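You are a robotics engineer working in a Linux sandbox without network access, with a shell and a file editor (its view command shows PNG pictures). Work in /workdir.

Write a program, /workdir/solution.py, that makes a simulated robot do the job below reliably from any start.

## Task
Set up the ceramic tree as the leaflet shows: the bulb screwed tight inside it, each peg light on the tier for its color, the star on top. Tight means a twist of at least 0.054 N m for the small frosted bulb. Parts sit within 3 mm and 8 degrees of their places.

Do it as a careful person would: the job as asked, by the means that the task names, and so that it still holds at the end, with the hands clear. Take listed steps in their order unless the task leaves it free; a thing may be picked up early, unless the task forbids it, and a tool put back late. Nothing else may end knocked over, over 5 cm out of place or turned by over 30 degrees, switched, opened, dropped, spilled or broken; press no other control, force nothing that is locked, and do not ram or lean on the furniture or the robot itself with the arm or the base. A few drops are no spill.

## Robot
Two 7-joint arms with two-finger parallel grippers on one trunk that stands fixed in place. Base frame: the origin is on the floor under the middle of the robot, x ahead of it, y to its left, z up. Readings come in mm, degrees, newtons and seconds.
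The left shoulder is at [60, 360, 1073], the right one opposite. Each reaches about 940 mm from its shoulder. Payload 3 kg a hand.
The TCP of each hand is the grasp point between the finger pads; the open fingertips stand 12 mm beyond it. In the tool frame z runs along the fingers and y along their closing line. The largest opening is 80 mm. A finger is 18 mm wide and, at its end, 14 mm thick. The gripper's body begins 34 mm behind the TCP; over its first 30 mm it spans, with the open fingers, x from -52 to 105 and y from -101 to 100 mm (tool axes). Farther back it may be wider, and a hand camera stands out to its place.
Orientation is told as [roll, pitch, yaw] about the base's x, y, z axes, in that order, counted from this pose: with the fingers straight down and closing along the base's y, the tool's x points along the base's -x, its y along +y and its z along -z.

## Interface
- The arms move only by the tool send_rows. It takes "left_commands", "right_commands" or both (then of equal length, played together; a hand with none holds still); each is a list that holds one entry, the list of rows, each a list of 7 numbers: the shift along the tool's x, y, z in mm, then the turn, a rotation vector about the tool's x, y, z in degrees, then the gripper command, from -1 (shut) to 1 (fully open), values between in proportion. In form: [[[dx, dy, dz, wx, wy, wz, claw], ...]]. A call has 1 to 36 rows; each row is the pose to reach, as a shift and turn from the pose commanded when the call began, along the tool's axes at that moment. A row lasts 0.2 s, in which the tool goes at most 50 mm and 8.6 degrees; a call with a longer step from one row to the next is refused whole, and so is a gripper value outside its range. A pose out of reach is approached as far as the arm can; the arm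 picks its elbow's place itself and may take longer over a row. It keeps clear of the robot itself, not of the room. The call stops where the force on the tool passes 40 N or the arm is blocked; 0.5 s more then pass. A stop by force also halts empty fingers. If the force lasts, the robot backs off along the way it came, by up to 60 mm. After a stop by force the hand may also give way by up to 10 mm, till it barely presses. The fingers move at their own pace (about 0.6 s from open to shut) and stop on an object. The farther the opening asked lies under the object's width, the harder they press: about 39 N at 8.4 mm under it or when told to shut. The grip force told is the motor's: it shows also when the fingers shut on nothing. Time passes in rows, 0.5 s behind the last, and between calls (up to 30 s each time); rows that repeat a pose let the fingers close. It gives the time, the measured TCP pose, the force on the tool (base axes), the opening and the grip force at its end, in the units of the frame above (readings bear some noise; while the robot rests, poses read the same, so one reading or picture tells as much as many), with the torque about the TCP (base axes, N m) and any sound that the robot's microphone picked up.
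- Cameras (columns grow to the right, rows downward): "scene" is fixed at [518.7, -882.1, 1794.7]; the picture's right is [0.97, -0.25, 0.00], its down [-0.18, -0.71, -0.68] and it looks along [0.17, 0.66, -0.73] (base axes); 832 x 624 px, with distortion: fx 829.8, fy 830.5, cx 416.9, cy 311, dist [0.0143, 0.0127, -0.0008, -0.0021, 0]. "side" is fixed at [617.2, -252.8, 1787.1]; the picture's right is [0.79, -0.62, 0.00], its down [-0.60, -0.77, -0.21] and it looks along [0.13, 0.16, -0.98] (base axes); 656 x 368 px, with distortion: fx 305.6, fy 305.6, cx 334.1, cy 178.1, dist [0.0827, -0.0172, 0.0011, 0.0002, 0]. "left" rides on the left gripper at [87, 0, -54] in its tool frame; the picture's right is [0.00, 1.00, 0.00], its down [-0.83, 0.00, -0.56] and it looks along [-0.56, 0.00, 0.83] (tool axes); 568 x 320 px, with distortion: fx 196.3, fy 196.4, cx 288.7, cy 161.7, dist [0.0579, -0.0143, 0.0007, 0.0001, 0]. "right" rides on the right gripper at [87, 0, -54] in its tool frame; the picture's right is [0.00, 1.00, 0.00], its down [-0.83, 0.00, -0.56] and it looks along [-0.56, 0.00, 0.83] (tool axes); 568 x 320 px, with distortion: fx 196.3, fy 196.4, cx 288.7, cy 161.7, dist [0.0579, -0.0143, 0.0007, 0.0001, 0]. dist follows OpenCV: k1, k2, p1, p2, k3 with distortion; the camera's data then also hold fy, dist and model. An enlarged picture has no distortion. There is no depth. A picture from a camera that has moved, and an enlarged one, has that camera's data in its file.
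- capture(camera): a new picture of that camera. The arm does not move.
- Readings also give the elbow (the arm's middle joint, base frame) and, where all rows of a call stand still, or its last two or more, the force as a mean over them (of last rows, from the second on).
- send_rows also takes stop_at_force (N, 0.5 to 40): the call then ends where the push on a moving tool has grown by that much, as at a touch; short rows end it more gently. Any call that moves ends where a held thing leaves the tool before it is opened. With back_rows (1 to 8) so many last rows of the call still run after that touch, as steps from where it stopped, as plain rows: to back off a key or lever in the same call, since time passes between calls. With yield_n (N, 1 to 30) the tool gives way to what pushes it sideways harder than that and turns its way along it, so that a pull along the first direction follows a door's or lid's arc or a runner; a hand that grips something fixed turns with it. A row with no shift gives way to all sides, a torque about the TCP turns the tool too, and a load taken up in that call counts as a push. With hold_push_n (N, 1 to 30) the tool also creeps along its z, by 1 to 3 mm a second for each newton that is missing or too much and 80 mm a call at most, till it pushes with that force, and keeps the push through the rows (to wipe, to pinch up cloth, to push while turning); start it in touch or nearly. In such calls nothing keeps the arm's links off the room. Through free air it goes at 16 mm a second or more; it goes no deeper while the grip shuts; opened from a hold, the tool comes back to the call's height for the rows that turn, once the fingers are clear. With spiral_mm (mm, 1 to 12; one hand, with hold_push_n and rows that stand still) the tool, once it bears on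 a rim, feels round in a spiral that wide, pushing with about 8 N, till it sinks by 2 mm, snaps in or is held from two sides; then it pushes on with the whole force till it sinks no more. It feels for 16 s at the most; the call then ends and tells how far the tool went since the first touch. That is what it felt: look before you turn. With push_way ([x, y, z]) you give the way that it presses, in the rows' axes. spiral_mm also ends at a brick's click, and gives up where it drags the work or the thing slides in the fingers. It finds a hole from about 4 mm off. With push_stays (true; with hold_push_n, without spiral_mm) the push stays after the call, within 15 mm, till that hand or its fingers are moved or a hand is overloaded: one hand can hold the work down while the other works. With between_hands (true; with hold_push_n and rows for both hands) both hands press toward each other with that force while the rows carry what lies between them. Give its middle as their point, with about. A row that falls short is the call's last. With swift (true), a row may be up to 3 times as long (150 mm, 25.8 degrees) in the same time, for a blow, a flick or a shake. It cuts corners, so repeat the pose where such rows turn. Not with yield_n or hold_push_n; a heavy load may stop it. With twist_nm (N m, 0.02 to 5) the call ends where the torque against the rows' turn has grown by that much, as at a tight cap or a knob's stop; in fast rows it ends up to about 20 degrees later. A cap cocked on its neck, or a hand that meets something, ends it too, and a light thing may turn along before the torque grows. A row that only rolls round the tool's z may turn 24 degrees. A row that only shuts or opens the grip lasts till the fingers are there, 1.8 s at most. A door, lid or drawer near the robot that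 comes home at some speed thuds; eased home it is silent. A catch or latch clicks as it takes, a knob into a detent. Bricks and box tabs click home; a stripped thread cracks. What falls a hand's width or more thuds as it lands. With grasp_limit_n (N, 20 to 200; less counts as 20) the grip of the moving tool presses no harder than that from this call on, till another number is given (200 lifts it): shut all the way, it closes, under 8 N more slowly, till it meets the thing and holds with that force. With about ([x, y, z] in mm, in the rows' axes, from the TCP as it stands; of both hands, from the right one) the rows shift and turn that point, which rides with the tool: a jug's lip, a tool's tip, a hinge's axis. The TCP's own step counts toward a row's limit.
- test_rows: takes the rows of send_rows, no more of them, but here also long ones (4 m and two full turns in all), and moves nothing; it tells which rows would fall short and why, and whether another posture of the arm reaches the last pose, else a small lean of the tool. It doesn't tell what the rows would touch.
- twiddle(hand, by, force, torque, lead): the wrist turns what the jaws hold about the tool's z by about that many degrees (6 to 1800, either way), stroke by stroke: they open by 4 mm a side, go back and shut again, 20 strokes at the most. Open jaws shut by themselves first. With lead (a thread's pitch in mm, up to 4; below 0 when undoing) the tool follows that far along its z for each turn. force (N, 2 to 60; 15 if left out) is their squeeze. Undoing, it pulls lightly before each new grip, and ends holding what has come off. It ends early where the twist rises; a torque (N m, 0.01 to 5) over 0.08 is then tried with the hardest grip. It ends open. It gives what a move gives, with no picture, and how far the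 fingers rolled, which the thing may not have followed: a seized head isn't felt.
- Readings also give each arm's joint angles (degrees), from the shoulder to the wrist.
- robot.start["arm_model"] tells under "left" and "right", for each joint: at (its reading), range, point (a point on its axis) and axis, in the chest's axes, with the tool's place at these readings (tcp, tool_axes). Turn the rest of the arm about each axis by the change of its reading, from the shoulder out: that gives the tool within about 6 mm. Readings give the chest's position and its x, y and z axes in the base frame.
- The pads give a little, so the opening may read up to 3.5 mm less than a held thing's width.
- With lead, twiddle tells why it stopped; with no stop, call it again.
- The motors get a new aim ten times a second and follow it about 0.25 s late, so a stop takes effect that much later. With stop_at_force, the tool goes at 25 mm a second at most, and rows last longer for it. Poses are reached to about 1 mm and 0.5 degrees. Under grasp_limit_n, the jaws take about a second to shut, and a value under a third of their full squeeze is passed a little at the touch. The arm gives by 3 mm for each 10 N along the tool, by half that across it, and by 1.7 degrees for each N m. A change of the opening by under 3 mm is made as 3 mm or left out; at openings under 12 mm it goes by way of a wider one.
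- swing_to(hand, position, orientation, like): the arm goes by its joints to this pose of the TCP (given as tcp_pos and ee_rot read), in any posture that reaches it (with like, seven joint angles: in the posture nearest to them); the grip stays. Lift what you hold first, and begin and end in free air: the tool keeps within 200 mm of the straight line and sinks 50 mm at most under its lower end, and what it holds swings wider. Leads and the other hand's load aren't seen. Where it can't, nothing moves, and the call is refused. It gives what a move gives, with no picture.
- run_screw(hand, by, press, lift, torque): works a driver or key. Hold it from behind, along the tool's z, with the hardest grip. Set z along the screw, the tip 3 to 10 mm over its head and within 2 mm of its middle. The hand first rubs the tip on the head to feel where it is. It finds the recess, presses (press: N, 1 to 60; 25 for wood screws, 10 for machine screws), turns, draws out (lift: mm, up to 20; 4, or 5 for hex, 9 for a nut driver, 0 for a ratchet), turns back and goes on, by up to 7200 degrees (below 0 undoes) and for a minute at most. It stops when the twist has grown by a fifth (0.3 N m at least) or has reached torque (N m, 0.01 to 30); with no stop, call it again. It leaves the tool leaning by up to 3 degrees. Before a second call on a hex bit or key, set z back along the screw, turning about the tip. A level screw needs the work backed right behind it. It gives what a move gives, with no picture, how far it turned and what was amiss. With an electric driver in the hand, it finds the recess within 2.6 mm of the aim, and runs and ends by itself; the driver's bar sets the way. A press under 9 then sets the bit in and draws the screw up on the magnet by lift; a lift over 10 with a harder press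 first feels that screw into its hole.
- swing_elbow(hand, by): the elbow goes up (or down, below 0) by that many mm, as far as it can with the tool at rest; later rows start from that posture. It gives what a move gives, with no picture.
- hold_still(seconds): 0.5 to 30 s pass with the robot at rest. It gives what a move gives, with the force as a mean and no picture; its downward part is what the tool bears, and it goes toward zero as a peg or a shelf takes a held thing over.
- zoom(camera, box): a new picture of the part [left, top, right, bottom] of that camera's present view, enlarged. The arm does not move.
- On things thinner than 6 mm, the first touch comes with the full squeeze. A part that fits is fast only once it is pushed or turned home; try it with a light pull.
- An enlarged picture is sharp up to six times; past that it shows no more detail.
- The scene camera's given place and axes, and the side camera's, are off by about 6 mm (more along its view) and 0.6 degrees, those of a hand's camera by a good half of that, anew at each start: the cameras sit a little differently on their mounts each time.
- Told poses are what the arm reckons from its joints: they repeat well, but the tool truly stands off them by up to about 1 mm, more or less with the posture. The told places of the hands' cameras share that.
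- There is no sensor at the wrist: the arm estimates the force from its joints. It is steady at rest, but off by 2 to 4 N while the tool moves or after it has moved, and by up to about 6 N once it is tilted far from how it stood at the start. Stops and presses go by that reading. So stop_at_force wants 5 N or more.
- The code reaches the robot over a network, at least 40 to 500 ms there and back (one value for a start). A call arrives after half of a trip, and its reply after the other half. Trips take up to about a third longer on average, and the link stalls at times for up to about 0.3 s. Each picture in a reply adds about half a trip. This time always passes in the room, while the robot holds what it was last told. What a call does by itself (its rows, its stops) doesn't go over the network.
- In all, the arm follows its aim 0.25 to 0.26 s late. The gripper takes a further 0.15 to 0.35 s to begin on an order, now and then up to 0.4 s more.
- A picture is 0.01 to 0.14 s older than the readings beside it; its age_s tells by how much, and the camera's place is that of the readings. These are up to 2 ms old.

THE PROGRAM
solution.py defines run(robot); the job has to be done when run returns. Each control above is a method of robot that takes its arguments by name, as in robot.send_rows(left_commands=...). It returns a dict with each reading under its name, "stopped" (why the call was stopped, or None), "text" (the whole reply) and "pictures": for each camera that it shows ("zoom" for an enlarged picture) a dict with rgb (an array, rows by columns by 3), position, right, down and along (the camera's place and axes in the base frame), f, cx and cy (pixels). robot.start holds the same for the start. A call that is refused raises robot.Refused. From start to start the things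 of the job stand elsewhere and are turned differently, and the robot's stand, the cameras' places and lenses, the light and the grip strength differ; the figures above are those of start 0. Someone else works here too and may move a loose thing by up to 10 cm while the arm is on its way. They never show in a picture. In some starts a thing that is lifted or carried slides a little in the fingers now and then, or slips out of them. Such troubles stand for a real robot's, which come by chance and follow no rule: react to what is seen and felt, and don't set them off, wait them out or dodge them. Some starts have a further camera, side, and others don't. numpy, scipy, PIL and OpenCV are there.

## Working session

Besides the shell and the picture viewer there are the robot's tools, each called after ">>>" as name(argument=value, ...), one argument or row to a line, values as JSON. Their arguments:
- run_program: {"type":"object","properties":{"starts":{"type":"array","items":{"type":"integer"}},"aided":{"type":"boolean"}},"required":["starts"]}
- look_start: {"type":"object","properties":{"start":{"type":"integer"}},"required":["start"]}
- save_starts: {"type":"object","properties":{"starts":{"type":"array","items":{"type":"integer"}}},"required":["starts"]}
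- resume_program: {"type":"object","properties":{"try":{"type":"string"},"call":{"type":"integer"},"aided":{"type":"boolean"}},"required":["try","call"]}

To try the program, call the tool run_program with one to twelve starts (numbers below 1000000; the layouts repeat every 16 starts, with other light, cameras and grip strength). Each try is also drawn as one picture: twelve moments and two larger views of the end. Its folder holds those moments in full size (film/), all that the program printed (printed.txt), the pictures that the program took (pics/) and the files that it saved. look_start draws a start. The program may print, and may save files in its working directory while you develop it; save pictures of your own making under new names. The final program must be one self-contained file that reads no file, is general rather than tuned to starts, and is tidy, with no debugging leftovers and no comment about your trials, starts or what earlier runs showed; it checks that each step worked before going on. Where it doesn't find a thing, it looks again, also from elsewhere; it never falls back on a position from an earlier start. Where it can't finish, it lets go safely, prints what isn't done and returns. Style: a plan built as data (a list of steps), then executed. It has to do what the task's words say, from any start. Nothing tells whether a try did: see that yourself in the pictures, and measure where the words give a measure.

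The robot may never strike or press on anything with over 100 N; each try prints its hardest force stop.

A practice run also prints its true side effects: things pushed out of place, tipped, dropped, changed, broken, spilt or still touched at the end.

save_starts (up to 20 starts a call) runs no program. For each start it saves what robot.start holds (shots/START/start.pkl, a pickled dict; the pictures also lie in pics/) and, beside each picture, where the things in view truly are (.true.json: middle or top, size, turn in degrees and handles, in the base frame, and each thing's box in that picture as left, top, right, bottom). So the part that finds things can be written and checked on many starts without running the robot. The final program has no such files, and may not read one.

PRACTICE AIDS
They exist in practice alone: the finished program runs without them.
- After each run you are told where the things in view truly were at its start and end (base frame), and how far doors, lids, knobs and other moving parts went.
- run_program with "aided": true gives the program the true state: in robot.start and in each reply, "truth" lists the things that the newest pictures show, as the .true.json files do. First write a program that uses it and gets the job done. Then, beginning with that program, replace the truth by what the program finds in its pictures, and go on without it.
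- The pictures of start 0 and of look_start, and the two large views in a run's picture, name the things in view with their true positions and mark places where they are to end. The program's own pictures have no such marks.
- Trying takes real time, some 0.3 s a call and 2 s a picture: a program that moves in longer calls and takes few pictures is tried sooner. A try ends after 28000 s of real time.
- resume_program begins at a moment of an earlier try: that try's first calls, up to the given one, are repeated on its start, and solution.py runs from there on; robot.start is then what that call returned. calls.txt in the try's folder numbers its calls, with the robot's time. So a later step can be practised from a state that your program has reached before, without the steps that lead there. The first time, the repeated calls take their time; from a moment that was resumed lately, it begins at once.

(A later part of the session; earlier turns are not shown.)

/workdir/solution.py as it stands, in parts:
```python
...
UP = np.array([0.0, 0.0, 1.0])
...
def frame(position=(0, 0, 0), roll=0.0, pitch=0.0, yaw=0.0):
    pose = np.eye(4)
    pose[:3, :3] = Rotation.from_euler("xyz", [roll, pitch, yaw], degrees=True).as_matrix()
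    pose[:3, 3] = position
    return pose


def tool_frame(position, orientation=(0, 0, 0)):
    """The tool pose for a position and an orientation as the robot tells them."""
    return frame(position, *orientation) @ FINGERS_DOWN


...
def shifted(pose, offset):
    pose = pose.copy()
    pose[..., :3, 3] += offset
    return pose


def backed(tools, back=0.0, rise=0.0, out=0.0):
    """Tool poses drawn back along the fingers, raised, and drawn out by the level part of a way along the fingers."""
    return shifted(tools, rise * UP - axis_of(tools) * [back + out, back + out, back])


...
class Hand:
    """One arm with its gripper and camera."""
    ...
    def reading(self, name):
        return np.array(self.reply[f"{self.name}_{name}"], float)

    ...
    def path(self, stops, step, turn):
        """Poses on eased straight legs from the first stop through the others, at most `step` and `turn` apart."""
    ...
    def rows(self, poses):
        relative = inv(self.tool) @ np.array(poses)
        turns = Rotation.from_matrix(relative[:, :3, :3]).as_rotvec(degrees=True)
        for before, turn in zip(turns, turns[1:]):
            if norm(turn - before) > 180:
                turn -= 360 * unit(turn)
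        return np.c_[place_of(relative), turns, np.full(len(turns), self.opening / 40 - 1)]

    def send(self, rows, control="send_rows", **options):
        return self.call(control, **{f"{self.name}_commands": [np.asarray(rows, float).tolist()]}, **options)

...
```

View /workdir/tmp/m.png

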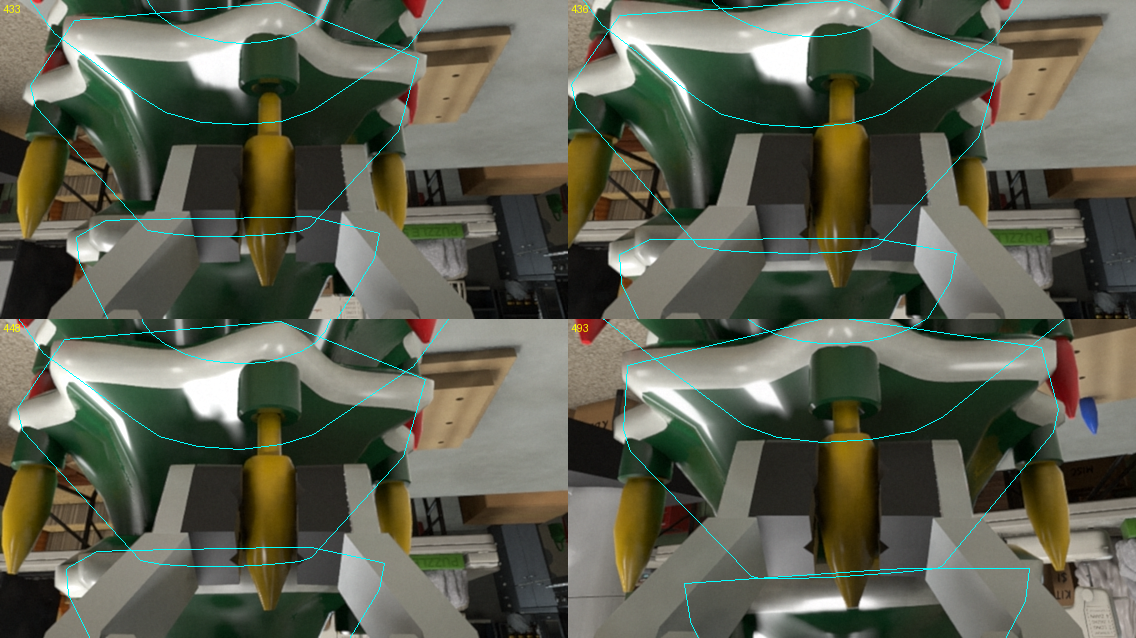

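```bash
cd /workdir && cat > x2.py <<'E'

def run(robot):
    np.set_printoptions(precision=1, suppress=True, linewidth=200)
    import pickle
    rng = np.random.default_rng(1); LOG = []
    for name, pos, ori in (("left", (728, 168, 1040), (0, -26, -99)), ("right", (700, -40, 1000), (0, -26, 60))):
        h = Hand(robot, name); h.opening = 30
        cmd = [h.tool.copy()]
        def go(target, step, tail, tag):
            poses = [*h.path([cmd[0], target], step, 8.0)] + [target] * tail
            while poses:
                real = h.tool; h.tool = cmd[0]; rows = h.rows(poses[:36]); h.tool = real
                r = h.send(rows); cmd[0] = poses[len(rows) - 1]; poses = poses[len(rows):]
            LOG.append((name, tag, target, h.tool, r['clock'], h.reading('contact_force'), h.reading('joint angles')))
        base = tool_frame(pos, ori)
        go(shifted(h.tool, (1110 - h.tool[2, 3]) * UP), 40, 2, 'up'); go(shifted(base, 60 * UP), 40, 2, 'big')
        for k in range(10):
            go(backed(base, 10, 52, 32), 30, 2, 'away')
            go(base, 20, 2, 'lead')
            if k % 2: go(base, 20, 2, 'wait'); go(base, 20, 6, 'wait2')
            g = shifted(base, rng.normal(size=3) * [1, 1, .5])
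            go(g, 10, 2, 'fix')
            if k % 2: go(g, 20, 2, 'wait'); go(g, 20, 6, 'wait2')
            go(shifted(g, -8 * UP), 3, 2, 'down')
            go(shifted(g, -8 * UP), 3, 2, 'wait')
            base = shifted(base, rng.normal(size=3) * [6, 6, 2]) @ frame(yaw=rng.normal() * 4)
        go(h.home, 40, 2, 'big')
    pickle.dump(LOG, open('log.pkl', 'wb'))
E
cat src/[a-f]*.py x2.py > solution.py
```

```text
(no output)
```

>>> run_program(
  starts=[3],
  aided=true,
)

```text
start 3: the program ran to its end; ended at 241 s after 146 calls; force stops 0; side effects: none; picture: runs/019_start3/film.png
truly, at the start (base frame, mm): white tree stand middle [848.0, 74.0, 774.0], turned -133.0 degrees; green ceramic tree middle [782.0, 289.0, 857.0], turned -102.0 degrees; red peg light middle [647.0, -208.0, 769.0], turned 59.0 degrees; red peg light middle [819.0, -268.0, 769.0], turned 103.0 degrees; red peg light middle [656.0, 4.0, 769.0], turned -15.0 degrees; red peg light middle [725.0, -120.0, 780.0], turned 180.0 degrees; red peg light middle [645.0, -256.0, 769.0], turned -9.0 degrees; yellow peg light middle [719.0, 99.0, 769.0], turned 109.0 degrees; yellow peg light middle [775.0, -120.0, 780.0], turned 180.0 degrees; yellow peg light middle [562.0, 82.0, 769.0], turned 164.0 degrees; yellow peg light middle [725.0, -170.0, 780.0], turned 180.0 degrees; blue peg light middle [577.0, -110.0, 769.0], turned 147.0 degrees; blue peg light middle [603.0, 21.0, 769.0], turned -71.0 degrees; blue peg light middle [775.0, -170.0, 780.0], turned 180.0 degrees; gold tree star middle [619.0, 281.0, 791.0], turned -89.0 degrees; small frosted bulb middle [616.0, 197.0, 761.0], turned -66.0 degrees
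truly, at the end (base frame, mm): white tree stand middle [848.0, 74.0, 774.0], turned -133.0 degrees; green ceramic tree middle [782.0, 289.0, 857.0], turned -102.0 degrees; red peg light middle [647.0, -208.0, 769.0], turned 59.0 degrees; red peg light middle [819.0, -268.0, 769.0], turned 103.0 degrees; red peg light middle [656.0, 4.0, 769.0], turned -15.0 degrees; red peg light middle [725.0, -120.0, 780.0], turned 180.0 degrees; red peg light middle [645.0, -256.0, 769.0], turned -9.0 degrees; yellow peg light middle [719.0, 99.0, 769.0], turned 109.0 degrees; yellow peg light middle [775.0, -120.0, 780.0], turned 180.0 degrees; yellow peg light middle [562.0, 82.0, 769.0], turned 164.0 degrees; yellow peg light middle [725.0, -170.0, 780.0], turned 180.0 degrees; blue peg light middle [577.0, -110.0, 769.0], turned 147.0 degrees; blue peg light middle [603.0, 21.0, 769.0], turned -71.0 degrees; blue peg light middle [775.0, -170.0, 780.0], turned 180.0 degrees; gold tree star middle [619.0, 281.0, 791.0], turned -89.0 degrees; small frosted bulb middle [616.0, 197.0, 761.0], turned -66.0 degrees
```

```bash
cd /workdir; wc -l src/*; cat mk.sh; cat src/a_geometry* src/b_vision*
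```

```text
   280 src/a_geometry.py
   301 src/b_vision.py
   263 src/c_search.py
   185 src/d_arms.py
   183 src/e_plan.py
   312 src/f_scene.py
   555 src/g_job.py
  2079 total
#!/bin/bash
cd /workdir; if [ "$1" = clean ]; then cat src/*.py > solution.py; else cat src/*.py dbg.py > solution.py; fi; wc -l solution.py
"""Sets up the ceramic tree: bulb into the stand, tree on the stand, peg lights by colour, star on top.

Everything is found with the two hand cameras.  Lengths are in mm, angles in degrees, poses are 4 x 4 matrices.
"""
import itertools
from contextlib import contextmanager, suppress
from dataclasses import dataclass

import cv2
import numpy as np
from numpy.linalg import inv, norm
from scipy import ndimage
from scipy.spatial import cKDTree
from scipy.spatial.distance import cdist
from scipy.spatial.transform import Rotation


# ------------------------------------------------------------------------------------------------ geometry

UP = np.array([0.0, 0.0, 1.0])
FINGERS_DOWN = np.diag([-1.0, 1.0, -1.0, 1.0])


def frame(position=(0, 0, 0), roll=0.0, pitch=0.0, yaw=0.0):
    pose = np.eye(4)
    pose[:3, :3] = Rotation.from_euler("xyz", [roll, pitch, yaw], degrees=True).as_matrix()
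    pose[:3, 3] = position
    return pose


def tool_frame(position, orientation=(0, 0, 0)):
    """The tool pose for a position and an orientation as the robot tells them."""
    return frame(position, *orientation) @ FINGERS_DOWN


def orientation_of(tool):
    return Rotation.from_matrix((tool @ FINGERS_DOWN)[..., :3, :3]).as_euler("xyz", degrees=True)


def place_of(pose):
    return pose[..., :3, 3]


def axis_of(pose):
    return pose[..., :3, 2]


def tilt_of(pose):
    return np.degrees(np.arccos(np.clip(pose[..., 2, 2], -1, 1)))


def yaw_of(pose):
    return bearing(pose[..., :3, 0])


def bearing(vector):
    return np.degrees(np.arctan2(vector[..., 1], vector[..., 0]))


def wrapped(angle, period=360.0):
    return (angle + period / 2) % period - period / 2


def unit(vectors):
    return vectors / np.maximum(norm(vectors, axis=-1, keepdims=True), 1e-9)


def carry(pose, points):
    """Points given in the frame `pose`, told in the frame that `pose` is given in."""
    return np.asarray(points, float) @ np.swapaxes(pose[..., :3, :3], -1, -2) + (
        place_of(pose) if pose.ndim == 2 else place_of(pose)[..., None, :])


def shifted(pose, offset):
    pose = pose.copy()
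    pose[..., :3, 3] += offset
    return pose


def backed(tools, back=0.0, rise=0.0, out=0.0):
    """Tool poses drawn back along the fingers, raised, and drawn out by the level part of a way along the fingers."""
    return shifted(tools, rise * UP - axis_of(tools) * [back + out, back + out, back])


def apart(poses, pose):
    """How far poses are from another one: in mm and in degrees."""
    cosine = (np.sum(poses[..., :3, :3] * pose[:3, :3], axis=(-1, -2)) - 1) / 2
    return norm(place_of(poses) - place_of(pose), axis=-1), np.degrees(np.arccos(np.clip(cosine, -1, 1)))


def elevation(vector):
    return np.degrees(np.arcsin(unit(vector)[..., 2]))


def lattice(*spans):
    """All points of a grid; each span is (half width, step)."""
    return np.array(list(itertools.product(*(np.arange(-half, half + 0.01, step) for half, step in spans))))


SPINS = np.array([frame(yaw=angle) for angle in range(0, 360, 15)])


def ring(radius, height, count, phase=0.0):
    angles = np.radians(phase + np.arange(count) * 360 / count)
    return np.c_[radius * np.cos(angles), radius * np.sin(angles), np.full(count, float(height))]


def lathe(*profile):
    """The points of a round piece with the given (height, radius) profile."""
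    return np.vstack([ring(radius, height, 24) for height, radius in profile])


def block(low, high):
    return np.array(list(itertools.product(*zip(low, high))), float)


def balls_at(points, radius):
    points = np.atleast_2d(points)
    return np.c_[points, np.broadcast_to(radius, len(points))]


def ball_ring(radius, height, size):
    return balls_at(ring(radius, height, int(np.ceil(2 * np.pi * radius / size))), size)


def lowest_point(poses, balls):
    return np.min(carry(poses, balls[:, :3])[..., 2] - balls[:, 3], axis=-1)


def ball_row(*profile):
    return np.array([[0, 0, height, radius] for height, radius in profile], float)


# ------------------------------------------------------------------------------------------------ the kit

@dataclass
class Shape:
    """A part in its own frame: the origin is at its foot, z runs up its axis."""
    pieces: list    # (colour, points of a convex piece): what it looks like
    cores: list     # (colour, balls inside it): what to search for
    balls: np.ndarray   # balls that fill it: what to keep clear of
    middle: float   # the height of its thickest place
    lookalikes: tuple = ()      # turns after which it looks much the same from afar


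@dataclass
class Tier:
    """A white star-shaped rim of the tree with the holes that stand on its tips."""
    colour: str
    holes: int
    tips: int
    phase: float
    tip_radius: float
    notch_radius: float
    height: float
    hole_radius: float
    hole_height: float

    def rim(self, angles):
        """The line where the green glaze meets the white rim."""
        from_tip = np.abs(wrapped(angles - self.phase, 360 / self.tips)) * self.tips / 180
        share = np.interp(from_tip, np.linspace(0, 1, 6), [1, 0.78, 0.49, 0.232, 0.058, 0])
        radius = self.notch_radius + share * (self.tip_radius - self.notch_radius)
        turn = np.radians(angles)
        return np.c_[radius * np.cos(turn), radius * np.sin(turn), np.full(len(turn), self.height)]

    def mouths(self):
        return ring(self.hole_radius, self.hole_height, self.holes, self.phase)


TIERS = [
    Tier("red", 5, 10, 54, 83.6, 66.9, 29.1, 78.2, 37.4),
    Tier("yellow", 4, 8, 45, 63.7, 50.9, 75.0, 58.0, 83.7),
    Tier("blue", 3, 6, 30, 44.8, 35.7, 118.9, 39.1, 127.7),
    Tier("star", 1, 6, 30, 25.7, 21.5, 159.9, 0.0, 196.7),
]
PEG_COLOURS = ("red", "yellow", "blue")
BIG_PARTS = ("stand", "tree")
STEM = 11.0             # how deep a peg or the star sinks into its hole
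TREE_SEAT = 34.0        # the tree's foot above the stand's
RIM_TOP, SOCKET_TOP = 42.5, 48.0
BULB_LOOSE = 42.0       # the bulb's foot above the stand's before and after it is screwed in
BULB_HOME = 34.0
BULB_LEAD = 2.6
BULB_TWIST = 0.054
STAND_DOTS = ring(55.3, 20.5, 12)
BOARD_LOW, BOARD_HIGH = 9.0, 22.5


def peg_shape(colour):
    balls = ball_row((2.4, 2.4), (6, 2.4), (9.5, 2.4), (15, 5.6), (18, 5.9), (22, 5.8), (26, 5.0), (30, 4.2),
                     (34, 2.6), (37.5, 1.4))
    stem = lathe((0, 1.4), (1, 2.4), (11, 2.4))
    body = lathe((11, 4.9), (14, 5.8), (22, 5.9), (30.5, 4.3), (39, 0.9))
    return Shape([(colour, stem), (colour, body)], [(colour, balls[1:9] * [1, 1, 1, 0.85])], balls, 19.0,
                 (frame(39 * UP, roll=180),))


def bulb_shape():
    base = ball_row((5, 5), (8.5, 5.7), (12, 5.7))
    glass = ball_row((20, 7), (26, 10), (31, 11), (36, 10.7), (42, 8), (48, 5))
    pieces = [("brass", lathe((1, 2.5), (4.3, 5.6), (15.7, 5.6))),
              ("white", lathe((16, 5.8), (25, 11), (37, 11), (52, 4.7), (53, 3.2)))]
    cores = [("white", glass * [1, 1, 1, 0.7]), ("brass", base * [1, 1, 1, 0.6])]
    return Shape(pieces, cores, np.vstack([base, glass]), 31.0)


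def star_shape():
    middle, side = 37.2 * UP, np.array([0, 1, 0])
    tips, notches = ring(21, 0, 5, 90)[:, [0, 2, 1]], ring(10, 0, 5, 54)[:, [0, 2, 1]]
    pieces = []
    for k, tip in enumerate(tips):
        arm = np.array([tip, tip * 0.93, notches[k], notches[(k + 1) % 5], [0, 0, 0]])
        half = np.outer([3.2, 3.75, 3.75, 3.75, 3.75], side)
        pieces.append(("yellow", middle + np.vstack([arm + half, arm - half])))
    pieces += [("yellow", lathe(*profile)) for profile in
               ([(0, 1.4), (1, 2.4), (11, 2.4)], [(11, 6), (14, 6)], [(14, 4), (28, 4)])]
    inner = balls_at(middle + np.vstack([tips * 0.3, tips * 0.6]), 4.0)
    balls = np.vstack([inner, balls_at(middle + tips * 0.85, 4.0), ball_row((5, 2.4), (13, 6), (20, 4), (26, 4))])
    cores = [("yellow", np.vstack([ball_row((37.2, 4)), inner]) * [1, 1, 1, 0.7])]
    return Shape(pieces, cores, balls, 37.2, [frame(middle, pitch=72 * k) @ frame(-middle) for k in range(1, 5)])


def stand_shape():
    pieces = [("black", lathe((34, 11), (SOCKET_TOP, 11))), ("white", lathe((0, 66), (12, 66), (RIM_TOP, 44.5)))]
    balls = [ball_ring(*row) for row in
             ((59, 7, 7), (42, 9, 9), (24, 9, 9), (6, 9, 9), (50, 18, 8),
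             (41.2, 31, 4), (41.2, 39, 3.5), (31, 27, 7), (19, 27, 7), (6, 43, 5))]
    return Shape(pieces, [], np.vstack(balls), 41.0)


def tree_shape():
    pieces, balls = [], []
    for tier, above in zip(TIERS, [66.0, 110.0, 152.0, 185.0]):
        rim = tier.rim(tier.phase + np.arange(tier.tips * 8) * 45 / tier.tips)
        pieces.append(("green", np.vstack([rim, rim * [1.05, 1.05, 1] - 7 * UP, ring(tier.notch_radius / 2, above, 12)])))
        balls.append(balls_at(rim - 4 * UP, 4.5))
        balls += [balls_at(rim[::2] * [share, share, 1] + rise * UP, 6.0) for share, rise in ((0.8, 4), (0.62, 15))]
        if tier.hole_radius:
            balls += [balls_at(tier.mouths() - sink * UP, 6.5) for sink in (5, 9)]
    pieces += [("green", lathe((0, 36.5), (25, 36.5))), ("green", lathe((184, 9), (197, 9)))]
    balls += [ball_ring(30, 8, 7), ball_ring(5, 193, 4), ball_row((187, 9))]
    return Shape(pieces, [], np.vstack(balls), 80.0)


SHAPES = {**{colour: peg_shape(colour) for colour in PEG_COLOURS},
          "bulb": bulb_shape(), "star": star_shape(), "stand": stand_shape(), "tree": tree_shape()}


@dataclass(eq=False)
class Part:
    kind: str
    pose: np.ndarray
    base: "Part" = None     # the part that it has been set into
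    examined: bool = False  # whether it was looked at closely where it is now

    @property
    def shape(self):
        return SHAPES[self.kind]

    @property
    def middle(self):
        return carry(self.pose, self.shape.middle * UP)

    @property
    def upright(self):
        return tilt_of(self.pose) < 12

    def balls(self):
        return balls_at(carry(self.pose, self.shape.balls[:, :3]), self.shape.balls[:, 3])

    def lowest(self):
        return lowest_point(self.pose, self.shape.balls)

    def hulls(self):
        return [carry(self.pose, points) for _, points in self.shape.pieces]


def hulls_of(parts):
    return [hull for part in parts for hull in part.hulls()]


# ------------------------------------------------------------------------------------------------ pictures

class View:
    """An undistorted picture with the pose of its camera (x right, y down, z along) and of the tool."""

    def __init__(self, picture, camera, tool, gain, opening, load=()):
        self.rgb = picture["rgb"].astype(np.float32) * gain
        self.f, self.centre = picture["f"], np.array([picture["cx"], picture["cy"]]) - 0.5
        self.camera, self.tool, self.opening, self.load = camera, tool, opening, list(load)
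        self.size = self.rgb.shape[:2]
        self.cache = {}

    @property
    def eye(self):
        return place_of(self.camera)

    def project(self, points):
        local = (points - self.eye) @ self.camera[:3, :3]
        return local[..., :2] / np.maximum(local[..., 2:], 1.0) * self.f + self.centre

    def scale(self, points):
        """Pixels per mm at these points."""
        return self.f / np.maximum((points - self.eye) @ self.camera[:3, 2], 1.0)

    def rays(self, pixels):
        return np.c_[(pixels - self.centre) / self.f, np.ones(len(pixels))] @ self.camera[:3, :3].T

    @staticmethod
    def sample(image, pixels):
        return ndimage.map_coordinates(image, [pixels[..., 1], pixels[..., 0]], np.float32, order=1, cval=np.nan)

    def stencil(self, hulls, grow=0):
        """Where these convex pieces lie in the picture."""
        mask = np.zeros(self.size, np.uint8)
        for points in hulls:
            pixels = np.clip(self.project(points[self.scale(points) < self.f / 5]), -8000, 8000)
            if len(pixels):
                cv2.fillConvexPoly(mask, cv2.convexHull(np.round(pixels * 8).astype(np.int32)), 1, shift=3)
        return cv2.dilate(mask, np.ones((2 * grow + 1,) * 2, np.uint8))

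    def fingers(self):
        inner = self.opening / 2
        boxes = [((-9, inner + 1, -6), (9, inner + 14, 10)), ((-11, inner + 9, -34), (11, inner + 26, -6))]
        return [carry(self.tool, block(low, high) * [1, side, 1]) for low, high in boxes for side in (-1, 1)]

    def contrast(self, colour):
        """A picture that is bright where things have this colour."""
        if colour not in self.cache:
            self.cache[colour] = self.rgb @ np.array(CONTRASTS[colour], np.float32)
        return self.cache[colour]

    def mask(self, colour):
        if "masks" not in self.cache:
            self.cache["masks"] = colour_masks(self.rgb)
        return self.cache["masks"][colour]

    def thickness(self, colour):
        """For each pixel, how deep it lies inside a patch of this colour."""
        if (colour, "thickness") not in self.cache:
            mask = cv2.morphologyEx(self.mask(colour).astype(np.uint8), cv2.MORPH_CLOSE, np.ones((3, 3), np.uint8))
            if colour != "white":
                mask = ndimage.binary_fill_holes(mask).astype(np.uint8)
            self.cache[colour, "thickness"] = cv2.distanceTransform(mask, cv2.DIST_L2, 5)
        return self.cache[colour, "thickness"]


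CONTRASTS = {"red": (1, -0.8, -0.2), "yellow": (0.5, 0.5, -1), "brass": (0.6, 0.4, -1), "blue": (-0.8, -0.2, 1),
             "white": (0.2, 0.3, 0.5), "black": (-0.3, -0.4, -0.3), "rim": (1, -0.6, 0.6)}


def table_colour(rgb):
    """The commonest near-grey colour of a picture."""
    pixels = rgb.reshape(-1, 3)
    top = pixels.max(1)
    return np.median(pixels[top - pixels.min(1) <= 0.2 * top], axis=0)


def colour_masks(rgb):
    """Colour classes of a picture whose gain makes the table grey, at a level near 1."""
    hue, saturation, value = cv2.split(cv2.cvtColor(cv2.GaussianBlur(rgb, (0, 0), 0.7), cv2.COLOR_RGB2HSV))
    pale = saturation < 0.13
    level = np.clip(np.median(value[pale]), 0.7, 1.3) if pale.any() else 1.0

    def near(middle, width):
        return np.abs(wrapped(hue - middle)) < width

    return {"red": near(357, 15) & (saturation > 0.42) & (value > 0.25),
            "yellow": (near(47, 11) & (saturation > 0.55) | near(51, 9) & (saturation > 0.38)) & (value > 0.4),
            "brass": near(44, 12) & (saturation > 0.5) | near(48, 8) & (saturation > 0.33),
            "blue": near(225, 22) & (saturation > 0.38) & (value > 0.25),
            "green": near(140, 35) & (saturation > 0.25),
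            "wood": near(31, 11) & (saturation > 0.22) & (saturation < 0.65),
            "white": (saturation < 0.2) & (value > 1.14 * level),
            "black": (value < 0.62 * level) & (saturation < 0.4),
            "table": (saturation < 0.1) & (np.abs(value / level - 0.95) < 0.35)}


# ------------------------------------------------------------------------------------------------ fitting

def line_edges(view, colour, points, along, inward):
    """Edge samples on a line; `inward` points to the side that has the colour."""
    pixels = view.project(points)
    normals = unit(view.project(points + along) - pixels)[:, ::-1] * [1, -1]
    normals *= -np.sign(np.sum((view.project(points + inward) - pixels) * normals, axis=1))[:, None]
    return colour, points, normals


def outline_edges(view, part, ignored, sunk):
    """Edge samples along the outline of a part, but for its stem if that is sunk in a hole."""
    hulls = part.hulls()
    own = view.stencil(hulls)
    for (colour, _), hull in zip(part.shape.pieces, hulls):
        pixels = view.project(hull)
        corners = cv2.convexHull(pixels.astype(np.float32), returnPoints=False)[:, 0]
        corners = np.r_[corners, corners[0]]
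        sides = np.diff(pixels[corners], axis=0)
        run = np.r_[0, np.cumsum(norm(sides, axis=1))]
        stations = np.linspace(0, run[-1], int(np.clip(run[-1] / 2, 8, 120)), endpoint=False)
        points = np.transpose([np.interp(stations, run, values) for values in hull[corners].T])
        normals = unit(sides[np.searchsorted(run, stations, "right") - 1])[:, ::-1] * [1, -1]
        seen = view.sample(own | ignored, view.project(points) + 2.5 * normals) == 0
        if sunk:
            seen &= (points - place_of(part.pose)) @ axis_of(part.pose) > STEM - 0.5
        yield colour, points[seen], normals[seen]


def rim_edges(view, tree, ignored):
    """Edge samples along the visible stretches of the tree's rims."""
    posts = [carry(tree.pose, mouth + lathe((-11, 7.5), (1, 7.5))) for tier in TIERS[:3] for mouth in tier.mouths()]
    hidden = ignored | view.stencil(posts)
    for tier, hull in reversed(list(zip(TIERS, tree.hulls()))):
        angles = np.linspace(0.3, 360.3, tier.tips * 22, endpoint=False)
        points = carry(tree.pose, tier.rim(angles))
        along = unit(carry(tree.pose, tier.rim(angles + 0.2)) - points)
        outward, up = np.cross(along, axis_of(tree.pose)), axis_of(tree.pose)
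        seen = np.sum((outward + up) * unit(view.eye - points), axis=1) > 0.4
        seen &= view.sample(hidden, view.project(points)) == 0
        yield line_edges(view, "rim", points[seen], along[seen], (outward - up)[seen])
        hidden = hidden | view.stencil([hull], 2)


def stand_edges(view, stand, ignored):
    """Edge samples round the socket and round those of the red dots that face the camera."""
    def shown(colour, points, along, inward, wanted=True):
        seen = wanted & (view.sample(ignored, view.project(points)) == 0)
        return line_edges(view, colour, *(np.broadcast_to(values, points.shape)[seen] for values in (points, along, inward)))

    up = axis_of(stand)
    facing = stand @ frame(yaw=bearing(carry(inv(stand), view.eye)))
    ways = ring(1, 0, 60, -60)[:21] @ facing[:3, :3].T
    slope = np.tan(np.radians(elevation(carry(inv(stand), view.eye) - RIM_TOP * UP)))
    yield shown("black", carry(stand, 34.4 * UP) + 11 * ways, np.cross(up, ways), up, slope > 0.42)
    yield shown("black", carry(stand, (SOCKET_TOP - 0.3) * UP) - 10.7 * ways, np.cross(up, ways), ways - up)
    for side in (-1, 1):
        points = np.linspace((1, 11 * side, 35), (1, 11 * side, SOCKET_TOP - 1.5), 15)
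        yield shown("black", carry(facing, points), up, -side * facing[:3, 1], points[:, 2] > RIM_TOP + 1.5 - 36 * slope)
    for dot in carry(stand, STAND_DOTS):
        outward, sight = unit(dot - carry(stand, -20 * UP)), unit(view.eye - dot)
        ways = unit(np.cross(sight, ring(1, 0, 16) @ view.camera[:3, :3].T))
        yield shown("red", dot + 2.6 * ways, np.cross(sight, ways), -ways, (ways @ outward > -0.3) & (outward @ sight > 0.1))


PAD_LINES = [((8.75, 3, 9.82), (8.75, 8, 9.82), (0, 0, -1)), ((8.75, 9.15, -4), (8.75, 9.15, 8), (0, -1, 0)),
             ((7, 7.64, -5.8), (-7, 7.64, -5.8), (0, -1, 0)), ((-8.75, 2, -5.18), (-8.75, 7, -5.18), (0, 0, 1))]


def pad_edges(view, tool):
    """Edge samples along the black finger pads."""
    for (start, end, inward), side in itertools.product(PAD_LINES, (-1, 1)):
        mirror = np.array([1, side, 1])
        points = carry(tool, (np.linspace(start, end, 16) + [0, view.opening / 2, 0]) * mirror)
        yield line_edges(view, "black", points, unit(points[1] - points[0]), tool[:3, :3] @ (inward * mirror))


def trace(view, colour, points, normals, reach):
    """For each edge sample, the plane through the eye in which the nearest strong edge lies, and its strength."""
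    pixels = view.project(points)
    span = np.ceil(max(2.0, reach * np.median(view.scale(points))))
    steps = np.arange(-span - 1.5, span + 1.6, 0.5)
    profile = view.sample(view.contrast(colour), pixels[:, None] + normals[:, None] * steps[:, None])
    fall, steps = np.nan_to_num(profile[:, :-4] - profile[:, 4:]), steps[2:-2]
    if colour == "white":
        fall = np.abs(fall)
    best = np.clip(np.argmax(fall * (1 - 0.4 * (steps / steps[-1]) ** 2), axis=1), 1, len(steps) - 2)
    before, peak, after = (fall[np.arange(len(best)), best + k] for k in (-1, 0, 1))
    offset = steps[best] + np.clip((before - after) / np.minimum(before - 2 * peak + after, -1e-6), -2, 2) / 4
    across = np.sum(((pixels - view.centre) + normals * offset[:, None]) * normals, axis=1) / view.f
    planes = unit(np.c_[normals, -across]) @ view.camera[:3, :3].T
    return planes, np.clip(peak / 0.08 - 0.5, 0, 1)


def fit_edges(views, edges, guess, pivot, play, reach, axes):
    """Moves a pose till its edges lie on those of the pictures.

    `play` holds the expected errors of the guess: three shifts and three turns about `pivot`, along `axes`.
    Returns the pose and the share of the edge samples that agree with it.
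    """
    spread = np.r_[play[:3], np.radians(play[3:]), 0.5]
    change, pose, agreed = np.zeros(7), guess, 0.0
    for reach in np.geomspace(reach, 0.8, 5):
        found = [(points, *trace(view, colour, points, normals, reach), np.tile(view.eye, (len(points), 1)),
                  1 / view.scale(points))
                 for view in views for colour, points, normals in edges(view, pose) if len(points)]
        if not found:
            return guess, 0.0
        points, planes, strength, eyes, pixel = (np.concatenate(column) for column in zip(*found))
        local = carry(inv(pose), points)
        noise = np.hypot(0.1, 0.4 * pixel)
        for _ in range(4):
            points = carry(pose, local)
            miss = np.sum(planes * (points - eyes), axis=1) + change[6] * pixel
            arms = points - pivot - axes @ change[:3]
            slope = np.c_[planes @ axes, np.cross(arms, planes) @ axes, pixel] * spread
            weight = strength / (1 + (miss / np.maximum(reach / 3, noise)) ** 2) / noise ** 2
            weight *= min(1.0, 40 * len(views) / len(miss))
            change += spread * np.linalg.solve(slope.T @ (slope * weight[:, None]) + np.eye(7),
                                               -slope.T @ (weight * miss) - change / np.maximum(spread, 1e-9))
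            motion = frame(pivot + axes @ change[:3])
            motion[:3, :3] = Rotation.from_rotvec(axes @ change[3:6]).as_matrix()
            pose = motion @ shifted(guess, -pivot)
        agreed = np.mean(strength * (np.abs(miss) < 3 * noise))
    return pose, agreed


def edges_of(part, views, others=(), held=False, sunk=False):
    """The function that gives the part's edges in a view at a pose."""
    def in_the_way(view):
        nearer = [other for other in others if other not in (part, part.base) and (
            other.kind == part.kind or other.base is part or view.scale(other.middle) > view.scale(part.middle))]
        return view.stencil(hulls_of(nearer) + view.fingers() + ([] if held else view.load), 2)

    ignored = {view: in_the_way(view) for view in views}
    if part.kind == "tree":
        return lambda view, pose: rim_edges(view, Part("tree", pose), ignored[view])
    if part.kind == "stand":
        return lambda view, pose: stand_edges(view, pose, ignored[view])
    return lambda view, pose: outline_edges(view, Part(part.kind, pose), ignored[view], sunk)


@dataclass
class Guess:
    """Where a fit begins.  The play is along the part's own axes, for a held part along the tool's."""
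    pose: np.ndarray
    play: tuple
    reach: float
    handicap: float = 0.0


def fit_part(views, part, guesses, others=(), held=False, sunk=False):
    """The part's pose as the pictures show it, and how well they agree."""
    edges, fits = edges_of(part, views, others, held, sunk), []
    for guess in guesses:
        pose, agreed = fit_edges(views, edges, guess.pose, carry(guess.pose, part.shape.middle * UP),
                                 np.array(guess.play, float), guess.reach, (views[0].tool if held else guess.pose)[:3, :3])
        fits.append((agreed - guess.handicap, pose, agreed))
    return max(fits, key=lambda fit: fit[0])[1:]


def resting_guesses(part, play, reach):
    pose, shifts = part.pose, (play, play, play)
    if part.kind == "stand":
        return [Guess(pose @ frame(yaw=turn), (play, play, min(play, 1.5), 0, 0, 2), reach, abs(turn) / 200)
                for turn in (0, 6, -6, 12, -12)]
    if part.kind == "tree":
        return [Guess(pose, (*shifts, lean, lean, play), reach, handicap) for lean, handicap in ((0.2, 0), (3, 0.1))]
    twist = 2 * play * (part.kind == "star")
    if part.upright:
        leans = ((0, 0),) if part.base else ((0, 0), (10, 0.15))
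        return [Guess(pose, (*shifts, lean, lean, twist), reach, handicap) for lean, handicap in leans]
    others = [pose @ turn for turn in part.shape.lookalikes if not part.examined and tilt_of(pose @ turn) < 125]
    return [Guess(option, (*shifts, 3 * play, 3 * play, twist), reach) for option in (pose, *others)]


def fit_resting(views, part, others, table, play, reach, like=None):
    """The fit for a part that rests on something, within about `play` mm of where it, or else `like`, is."""
    like = like or part
    sunk = tilt_of(like.pose) < 25 and like.pose[2, 3] > table + 5
    return fit_part(views, part, resting_guesses(like, play, reach), others, sunk=sunk)


def best_shift(views, edges, pose, offsets, gap):
    """Of the given shifts of a pose, the one whose edges meet the most contrast: (score, shifted pose)."""
    score = np.zeros(len(offsets))
    for view in views:
        for colour, points, normals in edges(view, pose):
            pixels, image = view.project(points + offsets[:, None]), view.contrast(colour)
            step = normals * gap * view.scale(points)[:, None]
            fall = view.sample(image, pixels - step) - view.sample(image, pixels + step)
            score += np.tanh(np.nan_to_num(fall) / 0.6).sum(1)
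    return score.max(), shifted(pose, offsets[np.argmax(score)])


def true_mount(view):
    """The camera's pose on the tool, from where the picture shows the finger pads, and how well they agree."""
    sight = unit(place_of(view.tool) - view.eye)
    axes = np.array([view.tool[:3, 1], np.cross(sight, view.tool[:3, 1]), sight])
    _, tool = best_shift([view], pad_edges, view.tool, lattice((9, 0.6), (9, 0.6), (12, 2)) @ axes, 0.6)
    tool, agreed = fit_edges([view], pad_edges, tool, view.eye, np.array([3, 3, 3, 0.22, 0.22, 0.22]), 1.5, axes.T)
    return inv(tool) @ view.camera, agreed
```

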